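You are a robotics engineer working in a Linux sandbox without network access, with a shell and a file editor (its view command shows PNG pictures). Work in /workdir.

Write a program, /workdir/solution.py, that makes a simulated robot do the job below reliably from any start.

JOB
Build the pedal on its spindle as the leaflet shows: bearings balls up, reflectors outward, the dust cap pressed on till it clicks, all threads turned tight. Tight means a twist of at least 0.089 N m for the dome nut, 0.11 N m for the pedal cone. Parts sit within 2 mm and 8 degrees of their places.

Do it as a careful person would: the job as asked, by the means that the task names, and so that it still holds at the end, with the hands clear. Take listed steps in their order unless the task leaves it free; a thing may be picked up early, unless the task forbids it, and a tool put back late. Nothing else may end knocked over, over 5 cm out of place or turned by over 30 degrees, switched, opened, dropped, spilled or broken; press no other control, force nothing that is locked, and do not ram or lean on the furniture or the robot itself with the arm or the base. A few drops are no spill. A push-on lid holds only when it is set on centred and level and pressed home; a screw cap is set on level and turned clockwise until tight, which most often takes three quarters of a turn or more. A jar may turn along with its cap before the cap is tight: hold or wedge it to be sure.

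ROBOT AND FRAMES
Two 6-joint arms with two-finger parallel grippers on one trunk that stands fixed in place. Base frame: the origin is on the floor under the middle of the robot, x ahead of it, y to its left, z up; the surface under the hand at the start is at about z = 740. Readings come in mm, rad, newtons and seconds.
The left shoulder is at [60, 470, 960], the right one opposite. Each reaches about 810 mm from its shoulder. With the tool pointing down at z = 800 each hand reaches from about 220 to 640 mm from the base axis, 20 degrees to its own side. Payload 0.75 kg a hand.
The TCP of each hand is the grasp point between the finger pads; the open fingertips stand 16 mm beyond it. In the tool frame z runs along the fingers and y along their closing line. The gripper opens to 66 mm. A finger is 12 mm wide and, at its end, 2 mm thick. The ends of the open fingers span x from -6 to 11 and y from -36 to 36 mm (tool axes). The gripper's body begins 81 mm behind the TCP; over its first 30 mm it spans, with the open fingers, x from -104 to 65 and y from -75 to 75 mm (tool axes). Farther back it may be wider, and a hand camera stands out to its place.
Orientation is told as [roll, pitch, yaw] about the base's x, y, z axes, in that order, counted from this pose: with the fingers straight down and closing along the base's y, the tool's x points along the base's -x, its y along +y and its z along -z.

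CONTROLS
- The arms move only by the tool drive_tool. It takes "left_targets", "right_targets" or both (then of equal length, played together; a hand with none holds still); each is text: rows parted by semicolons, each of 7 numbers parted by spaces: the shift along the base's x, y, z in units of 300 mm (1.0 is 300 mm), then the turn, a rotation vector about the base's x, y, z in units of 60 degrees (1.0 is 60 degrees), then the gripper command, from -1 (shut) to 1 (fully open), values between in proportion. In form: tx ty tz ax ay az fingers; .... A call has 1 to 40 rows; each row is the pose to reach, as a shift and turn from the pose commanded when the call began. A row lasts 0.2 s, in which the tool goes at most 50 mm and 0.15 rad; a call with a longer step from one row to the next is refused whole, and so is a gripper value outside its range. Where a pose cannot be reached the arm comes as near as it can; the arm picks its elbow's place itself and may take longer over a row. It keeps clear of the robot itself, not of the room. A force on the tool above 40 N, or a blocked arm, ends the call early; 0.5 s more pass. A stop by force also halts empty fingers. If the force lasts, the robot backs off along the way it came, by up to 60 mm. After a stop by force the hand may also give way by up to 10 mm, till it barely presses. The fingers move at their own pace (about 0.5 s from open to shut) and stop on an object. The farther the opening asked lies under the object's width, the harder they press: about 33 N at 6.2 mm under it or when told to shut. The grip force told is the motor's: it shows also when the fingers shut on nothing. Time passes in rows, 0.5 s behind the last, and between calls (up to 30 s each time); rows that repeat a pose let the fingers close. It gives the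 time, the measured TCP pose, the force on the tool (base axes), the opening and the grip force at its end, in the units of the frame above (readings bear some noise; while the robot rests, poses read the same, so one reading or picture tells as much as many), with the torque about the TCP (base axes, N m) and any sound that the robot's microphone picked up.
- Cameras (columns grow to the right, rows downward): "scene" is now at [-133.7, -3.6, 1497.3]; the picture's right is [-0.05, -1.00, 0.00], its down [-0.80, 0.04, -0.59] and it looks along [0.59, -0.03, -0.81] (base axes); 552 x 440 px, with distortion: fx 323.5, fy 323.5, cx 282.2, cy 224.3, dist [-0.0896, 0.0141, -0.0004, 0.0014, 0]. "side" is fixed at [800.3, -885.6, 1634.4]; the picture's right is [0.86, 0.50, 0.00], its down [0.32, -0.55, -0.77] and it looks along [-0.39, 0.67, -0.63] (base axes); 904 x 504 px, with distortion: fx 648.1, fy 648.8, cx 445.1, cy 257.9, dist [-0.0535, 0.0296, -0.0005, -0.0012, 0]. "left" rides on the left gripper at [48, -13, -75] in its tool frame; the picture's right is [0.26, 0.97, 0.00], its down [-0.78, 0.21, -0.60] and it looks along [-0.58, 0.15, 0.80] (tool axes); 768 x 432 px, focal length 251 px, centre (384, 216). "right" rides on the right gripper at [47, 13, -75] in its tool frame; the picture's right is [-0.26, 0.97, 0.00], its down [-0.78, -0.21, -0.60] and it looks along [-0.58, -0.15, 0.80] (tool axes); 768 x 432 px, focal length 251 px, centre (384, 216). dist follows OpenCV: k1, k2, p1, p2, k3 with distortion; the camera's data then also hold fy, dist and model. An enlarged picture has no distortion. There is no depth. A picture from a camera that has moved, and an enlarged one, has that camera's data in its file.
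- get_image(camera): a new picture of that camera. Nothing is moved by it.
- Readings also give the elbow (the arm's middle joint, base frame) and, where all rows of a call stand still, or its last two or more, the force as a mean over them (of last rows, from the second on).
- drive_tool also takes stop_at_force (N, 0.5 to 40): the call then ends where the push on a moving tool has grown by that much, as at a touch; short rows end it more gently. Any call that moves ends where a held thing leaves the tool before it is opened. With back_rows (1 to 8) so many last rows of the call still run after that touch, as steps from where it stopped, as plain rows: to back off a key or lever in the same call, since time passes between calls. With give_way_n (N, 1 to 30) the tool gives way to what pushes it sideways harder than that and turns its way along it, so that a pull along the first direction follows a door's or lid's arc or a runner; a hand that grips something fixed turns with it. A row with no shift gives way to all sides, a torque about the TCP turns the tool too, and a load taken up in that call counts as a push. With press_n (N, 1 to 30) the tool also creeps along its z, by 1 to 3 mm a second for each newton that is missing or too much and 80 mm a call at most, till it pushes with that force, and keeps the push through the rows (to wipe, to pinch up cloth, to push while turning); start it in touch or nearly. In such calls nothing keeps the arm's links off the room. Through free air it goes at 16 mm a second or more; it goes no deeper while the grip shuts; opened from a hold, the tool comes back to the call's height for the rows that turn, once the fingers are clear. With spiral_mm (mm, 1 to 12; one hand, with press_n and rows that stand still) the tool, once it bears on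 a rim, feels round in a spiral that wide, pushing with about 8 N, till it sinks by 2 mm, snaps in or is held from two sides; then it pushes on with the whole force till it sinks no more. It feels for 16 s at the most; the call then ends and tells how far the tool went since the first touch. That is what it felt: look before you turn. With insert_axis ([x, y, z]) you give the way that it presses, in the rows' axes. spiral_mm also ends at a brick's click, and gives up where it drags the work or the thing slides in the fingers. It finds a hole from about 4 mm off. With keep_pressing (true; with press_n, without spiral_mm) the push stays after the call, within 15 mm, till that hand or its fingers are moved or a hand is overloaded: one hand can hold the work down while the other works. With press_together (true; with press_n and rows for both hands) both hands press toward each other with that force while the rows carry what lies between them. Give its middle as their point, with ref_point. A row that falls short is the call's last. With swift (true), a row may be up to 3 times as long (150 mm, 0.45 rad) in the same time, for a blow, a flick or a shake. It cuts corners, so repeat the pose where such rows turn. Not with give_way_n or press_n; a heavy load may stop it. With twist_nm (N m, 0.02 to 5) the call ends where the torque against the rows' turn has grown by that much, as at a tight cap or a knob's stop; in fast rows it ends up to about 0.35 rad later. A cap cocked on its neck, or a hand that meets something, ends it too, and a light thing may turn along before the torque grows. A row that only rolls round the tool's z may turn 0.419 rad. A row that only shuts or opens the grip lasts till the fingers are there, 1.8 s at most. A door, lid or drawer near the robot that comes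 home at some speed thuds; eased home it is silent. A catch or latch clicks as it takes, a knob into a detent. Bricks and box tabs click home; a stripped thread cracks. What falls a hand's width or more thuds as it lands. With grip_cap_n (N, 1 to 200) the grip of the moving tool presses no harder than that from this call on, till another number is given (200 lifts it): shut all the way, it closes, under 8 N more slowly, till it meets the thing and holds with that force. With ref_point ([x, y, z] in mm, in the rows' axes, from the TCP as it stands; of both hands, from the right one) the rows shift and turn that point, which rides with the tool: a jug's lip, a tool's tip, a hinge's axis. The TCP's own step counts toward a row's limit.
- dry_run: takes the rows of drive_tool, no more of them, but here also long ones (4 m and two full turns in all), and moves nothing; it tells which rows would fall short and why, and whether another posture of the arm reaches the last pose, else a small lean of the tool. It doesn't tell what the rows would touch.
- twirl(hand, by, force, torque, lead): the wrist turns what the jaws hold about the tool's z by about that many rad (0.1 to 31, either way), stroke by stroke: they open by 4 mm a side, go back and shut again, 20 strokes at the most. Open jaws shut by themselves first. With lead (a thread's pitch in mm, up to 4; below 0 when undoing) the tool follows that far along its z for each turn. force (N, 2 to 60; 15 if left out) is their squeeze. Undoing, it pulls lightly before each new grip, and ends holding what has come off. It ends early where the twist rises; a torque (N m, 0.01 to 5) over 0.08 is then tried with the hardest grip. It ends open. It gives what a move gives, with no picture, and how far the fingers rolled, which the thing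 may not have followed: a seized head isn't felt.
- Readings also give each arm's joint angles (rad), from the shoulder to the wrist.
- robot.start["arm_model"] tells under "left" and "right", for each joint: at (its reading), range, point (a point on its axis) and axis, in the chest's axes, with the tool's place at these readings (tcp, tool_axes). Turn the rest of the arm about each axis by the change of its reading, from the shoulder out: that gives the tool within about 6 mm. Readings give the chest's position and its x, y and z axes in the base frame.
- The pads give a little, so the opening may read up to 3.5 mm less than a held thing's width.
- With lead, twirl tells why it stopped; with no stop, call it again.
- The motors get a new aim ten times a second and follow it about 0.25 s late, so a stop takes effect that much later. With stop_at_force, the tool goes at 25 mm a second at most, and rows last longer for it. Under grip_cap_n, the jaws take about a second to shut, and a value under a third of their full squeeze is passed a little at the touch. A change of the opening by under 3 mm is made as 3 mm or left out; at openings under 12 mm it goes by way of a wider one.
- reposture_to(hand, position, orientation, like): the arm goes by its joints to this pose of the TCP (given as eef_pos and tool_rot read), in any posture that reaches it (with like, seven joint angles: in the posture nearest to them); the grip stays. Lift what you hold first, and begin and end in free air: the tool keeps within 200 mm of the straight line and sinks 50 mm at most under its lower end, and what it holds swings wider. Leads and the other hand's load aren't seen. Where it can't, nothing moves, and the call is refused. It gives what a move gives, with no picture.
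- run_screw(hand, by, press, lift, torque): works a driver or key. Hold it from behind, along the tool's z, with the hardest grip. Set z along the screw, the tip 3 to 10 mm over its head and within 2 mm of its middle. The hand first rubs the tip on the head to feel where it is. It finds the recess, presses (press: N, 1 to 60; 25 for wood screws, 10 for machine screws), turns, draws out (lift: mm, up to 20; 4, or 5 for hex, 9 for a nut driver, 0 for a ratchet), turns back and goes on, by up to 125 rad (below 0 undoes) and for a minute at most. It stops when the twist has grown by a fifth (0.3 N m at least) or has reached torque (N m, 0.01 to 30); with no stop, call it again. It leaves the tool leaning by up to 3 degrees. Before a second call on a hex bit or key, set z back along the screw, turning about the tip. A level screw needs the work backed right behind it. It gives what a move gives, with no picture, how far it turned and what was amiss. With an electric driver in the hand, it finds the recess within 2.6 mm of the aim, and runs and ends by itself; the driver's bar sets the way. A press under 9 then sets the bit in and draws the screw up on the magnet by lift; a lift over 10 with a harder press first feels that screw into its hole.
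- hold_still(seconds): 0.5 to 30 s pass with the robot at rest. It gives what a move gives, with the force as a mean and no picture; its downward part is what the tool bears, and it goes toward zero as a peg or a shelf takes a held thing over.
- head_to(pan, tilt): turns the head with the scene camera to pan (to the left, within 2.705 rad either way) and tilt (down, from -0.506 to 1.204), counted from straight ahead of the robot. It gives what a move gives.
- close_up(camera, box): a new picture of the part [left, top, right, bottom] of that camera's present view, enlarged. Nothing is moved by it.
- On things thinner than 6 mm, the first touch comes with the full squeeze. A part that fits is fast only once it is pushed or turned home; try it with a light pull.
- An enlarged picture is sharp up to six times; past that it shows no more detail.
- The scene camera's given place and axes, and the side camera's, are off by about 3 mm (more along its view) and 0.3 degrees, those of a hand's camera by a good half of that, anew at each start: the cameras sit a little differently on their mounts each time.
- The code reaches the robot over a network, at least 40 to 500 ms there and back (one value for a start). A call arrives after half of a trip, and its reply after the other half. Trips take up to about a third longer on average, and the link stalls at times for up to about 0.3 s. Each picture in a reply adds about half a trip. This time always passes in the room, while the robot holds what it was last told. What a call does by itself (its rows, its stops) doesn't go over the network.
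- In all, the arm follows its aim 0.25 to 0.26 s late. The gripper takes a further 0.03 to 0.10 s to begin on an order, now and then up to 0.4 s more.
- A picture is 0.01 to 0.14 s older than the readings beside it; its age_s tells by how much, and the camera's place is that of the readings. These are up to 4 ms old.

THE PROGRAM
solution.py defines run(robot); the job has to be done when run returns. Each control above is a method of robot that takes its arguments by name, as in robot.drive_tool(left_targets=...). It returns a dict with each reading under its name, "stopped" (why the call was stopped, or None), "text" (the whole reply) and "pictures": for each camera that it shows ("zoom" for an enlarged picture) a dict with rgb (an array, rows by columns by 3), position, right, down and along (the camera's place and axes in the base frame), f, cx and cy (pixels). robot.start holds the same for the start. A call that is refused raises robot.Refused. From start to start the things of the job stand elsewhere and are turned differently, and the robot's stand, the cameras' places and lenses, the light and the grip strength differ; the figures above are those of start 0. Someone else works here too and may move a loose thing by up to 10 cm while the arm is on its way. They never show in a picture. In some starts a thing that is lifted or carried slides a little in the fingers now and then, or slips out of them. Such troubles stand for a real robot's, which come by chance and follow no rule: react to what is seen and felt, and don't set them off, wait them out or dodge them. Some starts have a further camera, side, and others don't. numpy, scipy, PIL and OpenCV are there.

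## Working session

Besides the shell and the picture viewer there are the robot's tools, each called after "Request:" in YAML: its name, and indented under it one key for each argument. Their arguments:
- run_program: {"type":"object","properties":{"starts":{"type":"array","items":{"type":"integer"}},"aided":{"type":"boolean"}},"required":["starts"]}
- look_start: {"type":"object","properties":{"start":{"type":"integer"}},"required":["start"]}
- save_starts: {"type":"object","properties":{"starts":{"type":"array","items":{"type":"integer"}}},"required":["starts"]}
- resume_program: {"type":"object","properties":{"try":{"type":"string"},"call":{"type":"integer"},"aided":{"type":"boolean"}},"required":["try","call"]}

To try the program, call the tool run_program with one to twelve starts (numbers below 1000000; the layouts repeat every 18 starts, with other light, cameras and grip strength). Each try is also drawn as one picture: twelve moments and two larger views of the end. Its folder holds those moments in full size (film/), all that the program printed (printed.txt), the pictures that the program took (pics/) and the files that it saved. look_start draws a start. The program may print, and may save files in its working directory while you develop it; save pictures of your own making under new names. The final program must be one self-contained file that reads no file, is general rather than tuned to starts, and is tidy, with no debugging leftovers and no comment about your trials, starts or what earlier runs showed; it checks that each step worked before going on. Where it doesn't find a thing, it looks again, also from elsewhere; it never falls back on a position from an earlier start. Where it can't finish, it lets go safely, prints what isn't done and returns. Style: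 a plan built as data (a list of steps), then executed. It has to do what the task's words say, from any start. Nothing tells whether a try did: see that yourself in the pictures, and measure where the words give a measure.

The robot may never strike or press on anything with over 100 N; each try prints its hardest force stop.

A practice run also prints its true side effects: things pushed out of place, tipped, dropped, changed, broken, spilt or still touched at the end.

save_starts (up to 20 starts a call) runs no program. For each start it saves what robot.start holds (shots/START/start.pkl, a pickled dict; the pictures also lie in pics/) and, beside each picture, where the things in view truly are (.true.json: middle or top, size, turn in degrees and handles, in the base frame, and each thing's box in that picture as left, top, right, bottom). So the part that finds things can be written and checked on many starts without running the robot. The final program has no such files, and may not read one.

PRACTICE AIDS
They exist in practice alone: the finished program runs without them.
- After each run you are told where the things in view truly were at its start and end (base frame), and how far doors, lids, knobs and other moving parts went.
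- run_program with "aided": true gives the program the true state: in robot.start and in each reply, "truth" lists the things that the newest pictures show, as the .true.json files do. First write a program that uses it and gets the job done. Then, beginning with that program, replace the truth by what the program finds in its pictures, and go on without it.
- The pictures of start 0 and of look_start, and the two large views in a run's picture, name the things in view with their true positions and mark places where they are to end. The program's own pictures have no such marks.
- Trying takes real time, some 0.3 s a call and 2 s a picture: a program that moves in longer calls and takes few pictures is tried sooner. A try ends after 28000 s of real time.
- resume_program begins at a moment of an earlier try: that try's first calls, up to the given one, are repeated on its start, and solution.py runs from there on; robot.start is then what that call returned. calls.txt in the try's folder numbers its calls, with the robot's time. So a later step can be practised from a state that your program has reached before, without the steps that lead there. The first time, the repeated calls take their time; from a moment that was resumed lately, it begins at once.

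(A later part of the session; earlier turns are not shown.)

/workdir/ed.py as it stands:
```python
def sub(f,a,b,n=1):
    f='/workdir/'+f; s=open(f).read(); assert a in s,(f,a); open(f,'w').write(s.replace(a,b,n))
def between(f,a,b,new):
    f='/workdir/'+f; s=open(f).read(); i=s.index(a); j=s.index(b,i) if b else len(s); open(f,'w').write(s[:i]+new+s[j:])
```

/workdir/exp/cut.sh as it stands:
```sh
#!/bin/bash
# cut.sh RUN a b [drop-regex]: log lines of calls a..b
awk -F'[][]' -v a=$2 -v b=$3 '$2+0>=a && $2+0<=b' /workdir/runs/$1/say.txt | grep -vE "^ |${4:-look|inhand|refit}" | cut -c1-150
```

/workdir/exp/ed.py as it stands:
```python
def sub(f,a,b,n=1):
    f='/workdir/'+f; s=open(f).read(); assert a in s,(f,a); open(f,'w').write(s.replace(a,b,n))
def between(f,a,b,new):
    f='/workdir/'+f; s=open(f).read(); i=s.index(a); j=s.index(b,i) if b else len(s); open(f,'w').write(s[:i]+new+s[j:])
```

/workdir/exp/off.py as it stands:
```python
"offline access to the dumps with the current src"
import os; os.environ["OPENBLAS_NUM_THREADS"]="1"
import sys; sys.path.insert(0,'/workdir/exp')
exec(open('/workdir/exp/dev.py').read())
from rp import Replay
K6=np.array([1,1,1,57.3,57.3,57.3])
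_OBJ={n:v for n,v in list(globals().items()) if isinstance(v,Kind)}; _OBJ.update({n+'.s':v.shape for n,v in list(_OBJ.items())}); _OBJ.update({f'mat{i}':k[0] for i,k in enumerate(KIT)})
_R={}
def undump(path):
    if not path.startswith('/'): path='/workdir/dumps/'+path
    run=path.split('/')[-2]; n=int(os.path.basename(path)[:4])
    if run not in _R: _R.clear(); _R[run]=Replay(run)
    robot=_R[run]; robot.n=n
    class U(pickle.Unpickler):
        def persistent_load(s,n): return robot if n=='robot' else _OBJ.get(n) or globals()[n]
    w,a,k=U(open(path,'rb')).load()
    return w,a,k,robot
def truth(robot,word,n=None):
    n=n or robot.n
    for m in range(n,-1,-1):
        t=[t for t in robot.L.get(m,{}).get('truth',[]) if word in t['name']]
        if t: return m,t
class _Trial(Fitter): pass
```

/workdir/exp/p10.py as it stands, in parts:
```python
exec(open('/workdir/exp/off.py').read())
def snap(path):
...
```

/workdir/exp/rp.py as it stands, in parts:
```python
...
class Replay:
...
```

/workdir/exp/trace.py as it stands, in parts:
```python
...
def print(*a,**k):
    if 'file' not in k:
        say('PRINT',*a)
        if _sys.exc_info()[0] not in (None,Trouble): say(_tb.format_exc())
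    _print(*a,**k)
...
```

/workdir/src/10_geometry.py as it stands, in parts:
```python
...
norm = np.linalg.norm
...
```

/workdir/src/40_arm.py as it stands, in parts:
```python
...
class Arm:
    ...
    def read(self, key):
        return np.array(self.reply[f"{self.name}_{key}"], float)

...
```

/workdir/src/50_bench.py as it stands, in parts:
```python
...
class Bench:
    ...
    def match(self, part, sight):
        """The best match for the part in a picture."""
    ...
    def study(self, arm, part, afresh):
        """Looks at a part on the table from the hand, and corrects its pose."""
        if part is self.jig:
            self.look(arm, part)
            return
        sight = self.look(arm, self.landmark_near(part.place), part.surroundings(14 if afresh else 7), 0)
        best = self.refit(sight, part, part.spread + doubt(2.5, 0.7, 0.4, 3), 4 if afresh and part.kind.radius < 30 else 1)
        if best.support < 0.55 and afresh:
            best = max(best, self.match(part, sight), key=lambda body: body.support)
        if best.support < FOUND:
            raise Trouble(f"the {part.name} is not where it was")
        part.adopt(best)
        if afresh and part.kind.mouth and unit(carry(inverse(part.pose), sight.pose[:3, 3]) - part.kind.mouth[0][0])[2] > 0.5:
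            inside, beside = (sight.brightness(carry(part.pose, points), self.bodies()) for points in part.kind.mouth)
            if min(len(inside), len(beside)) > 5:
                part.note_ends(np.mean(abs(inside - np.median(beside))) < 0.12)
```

```bash
cd /workdir && exp/cut.sh 043_start97 1 330 "bands|look|inhand|settle|glide|travel|PRINT|refit|off seat|0.[0-9]N" | grep -a "studded\|TRACK\|PUT\|=====" | cut -c1-150 | head -44; python3 - <<'EOF'
import sys; sys.argv=['x']
exec(open('/workdir/exp/off.py').read())
r=Replay('043_start97'); last=None
for n in range(340):
    for t in r.L[n].get('truth',[]):
        if 'studded' in t['name'] and (last is None or norm(np.subtract(t['centre'],last))>25): print(n,t['centre'],t['tilt']); last=t['centre']
EOF
```

```text
[9]   match studded plate 0.59 [569 298 756] tilt 99
[14] ===== 1 bring the jig within reach real 115 cpu 23
[36] TRACK [-2 8 -3] [0 0 0] [0 0 0] jig at [352 12] -105 [([348.0, 6.0], -105.0)] [0.68, 0.61, 0.56]
[57] TRACK [5 14 -3] [0 0 0] [0 0 0] jig at [315 3] -109 [([311.0, -4.0], -109.0)] [0.51, 0.24, 0.7, 0.53, 0.62, 0.56]
[58] ===== 2 fit the seal real 170 cpu 26
[131] ===== 3 fit the inner bearing real 279 cpu 31
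[202] ===== 4 fit the studded plate real 394 cpu 35
[202] PLAN studded plate: left w5.9 pitch100 pick lean1 az10 put lean72 az-60 at [607 420 747] final=False cost 13.4 cpu 1.8
[230]   match studded plate 0.59 [664 -396 741] tilt 3
[230]   PUT [664 -396 741] tilt 3 TRUE [89 318 22] tilt 0 yaw 19
[230] PLAN studded plate: right w5.9 pitch15 pick lean14 az6 put lean15 az-19 at [315 3 782] final=True cost 1.3 cpu 0.0
[236]   match studded plate 0.09 [678 -440 775] tilt 83
[236] TROUBLE the studded plate is not where it was
[242] TRACK [0 0 0] [0 0 0] [0 0 0] jig at [315 3] -109 [([311.0, -4.0], -109.0)] [0.67, 0.61, 0.53]
[244]   match studded plate 0.18 [545 -451 756] tilt 99
[245]   match studded plate 0.20 [544 -450 757] tilt 98
[246]   match studded plate 0.35 [695 -174 756] tilt 99
[247]   match studded plate 0.30 [659 -160 775] tilt 100
[248]   match studded plate 0.35 [212 -484 809] tilt 140
[249]   match studded plate 0.29 [213 -474 808] tilt 140
[250]   match studded plate 0.28 [250 18 778] tilt 99
[251]   match studded plate 0.28 [249 13 778] tilt 99
[252]   match studded plate 0.30 [644 255 756] tilt 99
[253]   match studded plate 0.28 [648 216 743] tilt 31
[254]   match studded plate 0.28 [250 18 778] tilt 99
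[255]   match studded plate 0.25 [249 17 778] tilt 99
[256]   match studded plate 0.55 [603 426 740] tilt 0
[256] PLAN studded plate: left w5.9 pitch5 pick lean5 az-58 put lean5 az-19 at [315 3 782] final=True cost 0.5 cpu 0.0
[260] PLAN studded plate: left w5.9 pitch5 pick lean5 az-58 put lean5 az-19 at [315 3 782] final=True cost 0.5 cpu 0.0
[330]   SEATED 0.9 from 1 studded plate 0.79 [-0.1 0.7 0.8 -0.0 -0.1 0.6] TRUE [0 1 83] tilt 0 yaw 1
0 [605.0, 296.0, 749.0] 100
218 [608.0, 296.0, 784.0] 99
220 [611.0, 399.0, 801.0] 28
227 [600.0, 417.0, 780.0] 0
275 [600.0, 418.0, 811.0] 0
277 [311.0, -4.0, 928.0] 1
287 [312.0, -3.0, 903.0] 1
315 [311.0, -3.0, 865.0] 0
317 [311.0, -3.0, 835.0] 0
```

```bash
cd /workdir && cat > _e.py <<'EOF'
from ed import *
sub('src/50_bench.py',"            best = max(best, self.match(part, sight), key=lambda body: body.support)\n","            best = max(best, self.match(part, sight), key=lambda body: body.support * (norm(body.place - part.place) < 120))\n")
EOF
python3 _e.py; cd exp; head -3 nut3.py; python3 nut3.py 043 | cut -c1-260 | head -40
```

```text
"twist sequences at the end of each thread"
import sys,re,glob
for d in sorted(sum([glob.glob(f'/workdir/runs/{a}*') for a in sys.argv[1:]],[])):
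01 s13 |830:24N R5 R8 R7 R4 R7 R0 |847:24N R12 R20 23 27 28 29 T |861:24N 17 23 23 24 25 25 27 28 30 T
01 s14 |1017:24N R5 R8 R6 R4 R2 R-0 |1033:24N R4 R17 R14 R0!g0.0 F |1050:24N R-3! 12 10 13 15 15 11 15 13 13 13 15 16 14 17 F |1076:24N R-5! 19 15 37 16 22 25 28 32 T |1095:24N 16 22 22 25 30 31 T
01 s16 |1292:24N R6 R2 R8 R4 R5 R25 30 31 T |1309:24N 19 12 12 5 1 10 14 19 25 26 34 T
03 s13 |847:34N R9 R8 R7 R6 R6 R-3 |862:33N R9 R9 R-7! 7 6 5 10 4 8 6 9 3 3 12 28 35 T |892:33N 21 22 14 21 22 26 23 25 33 T
03 s14 |1015:33N R7 R8 R6 R3 R6 R0 |1029:33N R4 R-1! 13 12 13 13 15 21 10 14 13 18 17 19 15 21 F |1057:33N R-8! 21 14 23 25 17 17 14 15 14 17 14 15 12 15 F |1084:33N R0! 16 16 15 20 16 21 19 21 17 20 18 21 19 21 F |1115:33N R-4! 21 25 18 21 22 15 22 21 17 19 2
03 s16 |1295:32N R7 R1 R6 R11 R5 R6 |1309:28N R9 R8 R-0 R5 R7 R4 R3 |1324:32N R6 R7 R3 R8 R3 R1 R2 |1338:26N R8 R4 R4 R4 R6 R6 R4 |1358:33N R-1 R4 R5 R9 R9 R7 R2 |1372:33N R2 R1 R7 R2 R3 R8 R2 |1393:33N R3 R15 R3 R9 R5 R8 R3 TROUBLE |1565:33N R3 R8 R9 R4 R7 R-
06 s13 |713:25N R7 R2 R5 R11 R2 R-2 |727:24N R4 R-1 R1 R-2 R8 |738:25N R6 R6 R18 R-2g6.7 |756:25N R-5! 12 11 6 26 30 T |772:25N 16 26 22 24 28 29 T
06 s14 |888:25N R2 R8 R4 R3 R4 R2 |901:26N R6 R19 10 12 18 13 19 16 18 16 27 16 23 22 24 22 F |926:24N R-3! 18 14 15 22 13 22 12 11 17 23 14 24 30 30 T |954:25N 17 17 15 20 14 13 18 22 20 28 27 25 24 30 F |976:25N R-0! 19 27 28 31 T |991:25N 14 17 22 21 30 28 
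06 s16 |1123:25N R2 R3 R2 R3 R1 R8 R7 |1138:21N R-6! 16 21 21 17 26 24 24 23 21 23 26 23 22 24 F |1164:25N R-7! 31 F |1176:25N R-6! 27 32 T |1187:24N 11 17 25 27 34 T
90 s13 |694:27N R10 R-2 R6 R10 R4 R-1 |712:27N R3 R5 R-1! 9 10 10 8 7 12 9 10 5 12 14 9 9 8 F |738:27N R-2! 28 27 29 31 T |758:27N 21 20 22 28 35 T
90 s14 |849:27N R7 R-0 R4 R5 R2 R5 R6 |863:27N R7 R19 15 12 24 16 15 11 17 25 29 30 T |883:27N 17 20 19 29 11 13 16 15 12 14 13 23 25 15 F |905:27N R-3! 16 13 14 13 16 13 13 14 13 18 14 17 18 27 F |928:27N R-0! 28 29 T |939:27N 17 19 19 21 18 19 20 23 21 16 19
90 s16 |1120:27N R8 R3 R1 R-2 R19 10 14 18 15 23 27 23 25 26 23 28 25 27 30 T |1149:27N 24 26 29 26 23 27 20 22 22 23 17 20 20 13 F |1170:21N R-2! 25 29 25 26 30 T |1185:27N 15 27 28 30 T
91 s13 |761:32N R2 R7 R3 R2 R1 R4 |779:32N R7 R23 5 5 1 3 4 1 4 6 3 27 8 28 25 30 F |805:32N R-3! 28 27 36 T |818:32N 26 20 23 33 35 T
91 s14 |917:32N R3 R1 R4 R1 R7 R3 |936:32N R4 R5 R0 R7 R4 |951:32N R3 R3 R7 R-2! 12 20 21 19 14 20 18 27 25 27 20 19 25 18 F |979:32N R1! 15 15 11 15 34 12 14 17 17 15 16 14 33 14 F |1002:32N R-4! 26 28 29 T |1019:32N 21 21 25 23 28 25 24 32 28 T
91 s16 |1182:32N R4 R5 R7 R4 R16 R4!g19.6 37 36 T |1201:31N 34 31 T
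92 s13 |862:33N R2 R7 R2 R5 R10 R1 |877:33N R6 R4 R4 R2 R5 |891:33N R5 R5 R2! F |904:33N R-4! 8 22 31 34 T |920:33N 16 18 26 32 T
92 s14 |1034:34N R3 R4 R7 R5 R3 R-2 |1049:33N R5 R9 R11! 15 17 10 14 11 17 15 19 18 5 10 16 23 14 F |1075:33N R-1! 16 28 21 11 24 24 18 22 17 26 26 21 23 22 F |1102:33N R-5! 25 20 20 17 22 16 25 21 19 23 24 24 23 23 F |1131:33N R-8! 23 30 22 14 21 32 34 T |115
92 s16 |1288:33N R4 R-3 R2 R2 R1 R4 |1301:32N R5 R4 R4 R7 R2 R4 |1315:32N R1 R8 R5 R-4 R4 R1 |1329:32N R8 R1 R10 R2 R2 R5 R4 |1347:26N R4 R5 R7 R1 R4 R2 R5 |1362:27N R4 R0 R1 R-2 R2 R4 R2 |1378:33N R4 R4 R1 R1 R1 R2 R6 |1396:33N R3 R-1 R7 R5 R-1 R6 R3 TROUBLE 
94 s13 |750:33N R4 R8 R2 R6 R5 R1 |767:33N R1 R6 R-3! 6 4 6 3 9 5 5 6 8 7 7 4 9 1 F |797:33N R-6! 23 28 29 T |810:33N 17 24 30 30 T
94 s14 |925:33N R3 R8 R6 R5 R6 R2 R4 |947:34N R8 R7 R6 R3 R3 R8 |960:33N R5 R15 R2! 14 17 23 13 31 30 T |980:33N 18 9 10 17 13 15 25 21 25 25 28 34 T
94 s16 |1162:33N R7 R5 R6 R4 R9 R4 |1178:33N R10 R6 R4 R9 R10 R22 20 19 22 18 25 25 26 20 28 25 24 30 26 30 T |1210:32N 28 28 T
95 s13 |923:33N R5 R4 R2 |936:33N R4 R3 R-1 R4 R4 R-3! 23 21 20 26 4 26 29 26 5 31 31 T |974:33N 16 25 22 29 29 T
95 s14 |1112:33N R9 R2 R-3 R0 R4 R10 R6 |1132:33N R8 R13 R26g12.9 F |1154:33N R8! 28 34 T |1166:33N 13 18 15 9 15 12 11 23 12 10 19 8 32 35 T
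95 s16 |1352:34N R8 R10 R2 R5 R5 R-3! 29 40 T |1372:33N 6 4 7 9 36 35 T
97 s13 |862:25N R1 R-2! 1 4 3 3 5 23 32 25 T |881:25N 21 23 23 22 4 14 6 7 9 9 9 6 10 12 F |908:25N R-3! 18 16 30 33 T |921:25N 11 27 27 27 28 30 T
97 s14 |1040:25N R5 R9 R4 R1 R6 R5 |1058:25N R5 R13 R23g13.3 15 16 11 F |1073:25N R-3! 13 16 17 16 14 13 16 20 16 16 12 17 14 19 F |1098:25N R-1! 16 20 16 20 18 17 21 22 25 22 29 28 T |1122:25N 18 21 22 23 24 27 28 26 29 26 21 20 19 21 F |1144:25N R-8! 18 18 2
97 s16 TROUBLE |1368:25N R5 R-1 R7 R5 R11 R14 |1385:25N R-5! 23 23 23 26 22 24 23 21 27 25 20 27 31 T |1408:21N 16 13 13 11 14 9 8 16 19 26 24 25 31 T
99 s13 |1209:33N R3 R3 R1 R1 R1 R9 |1227:33N R9 R-7! 11 7 7 9 8 10 7 5 10 7 21 22 27 27 F |1253:32N R-8! 15 6 8 9 9 9 14 10 14 11 14 12 12 20 F |1282:33N R-3! 10 26 30 32 T |1297:33N 18 15 26 30 T
99 s14 |1398:33N R7 R4 R7 R5 R8 R5 |1415:34N R11 R8 R2 R4 R4 |1427:33N R4 R7 R24 23 23 21 22 24 27 23 22 23 23 25 27 24 29 F |1452:33N R-2! 20 10 29 22 17 30 32 T |1468:33N 15 24 26 19 9 15 17 15 17 18 14 17 17 33 F |1492:32N R-14! 14 21 22 25 26 27 25 28 30 T
99 s16 TROUBLE |2397:33N
```

```bash
cd /workdir && cat build.sh && wc src/*.py && ls exp
```

```text
#!/bin/bash
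# build.sh            -> final solution.py ;  build.sh exp/x.py ... -> with the harness and these files appended
cd /workdir
if [ $# -eq 0 ]; then cat src/[0-9]*.py > solution.py; else (echo 'import os; os.environ["OPENBLAS_NUM_THREADS"]="1"'; cat src/[0-9]*.py exp/harness.py "$@") > solution.py; fi
python -c "import ast;ast.parse(open('/workdir/solution.py').read())" && wc -l solution.py
python3 /workdir/exp/lint.py
   132    470   3549 src/10_geometry.py
   233   1388  11542 src/20_shape.py
   294   2266  16385 src/25_models.py
   278   1841  15119 src/30_fit.py
   362   2196  17840 src/40_arm.py
   167   1178   9943 src/45_finding.py
   180   1143  10744 src/50_bench.py
   312   2172  17891 src/60_planning.py
   642   3338  30106 src/70_skills.py
    61    370   2789 src/80_plan.py
  2661  16362 135908 total
a3.py
a4.py
a5.py
a6.py
aid.py
b5.py
base.py
c1.py
c2.py
calib.py
calls.py
cut.sh
d1.py
d2.py
d3.py
dev.py
dr.py
dump.py
dump2.py
dv.py
e1.py
e10.py
e11.py
e12.py
e13.py
e2.py
e3.py
e4.py
e5.py
e6.py
e7.py
e8.py
e9.py
ed.py
f1.py
f10.py
f2.py
f9.py
fake.py
fk1.py
g1.py
g2.py
g3.py
h1.py
h2.py
h3.py
h3p.py
h4.py
harness.py
j1.py
k1.pkl
k1.py
k2.py
lay.py
lay2.py
lay3.py
ld.py
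lint.py
m1.py
m2.pkl
m2.py
m3.py
m4.py
m5.pkl
m5.py
m6.py
m7.py
mounts.pkl
nut1.py
nut2.py
nut3.py
nut4.py
nut5.py
off.py
oor.py
p1.py
p10.py
p2.py
p3.py
p4.py
p5.py
p6.py
p7.py
p8.py
p9.py
pv.py
pv2.py
rp.py
show.sh
sl.py
snap.txt
st.py
sv.py
sv2.py
t1.py
t2.py
t3.py
t4.py
top.py
trace.py
two.sh
u1.py
u2.py
v1.py
```

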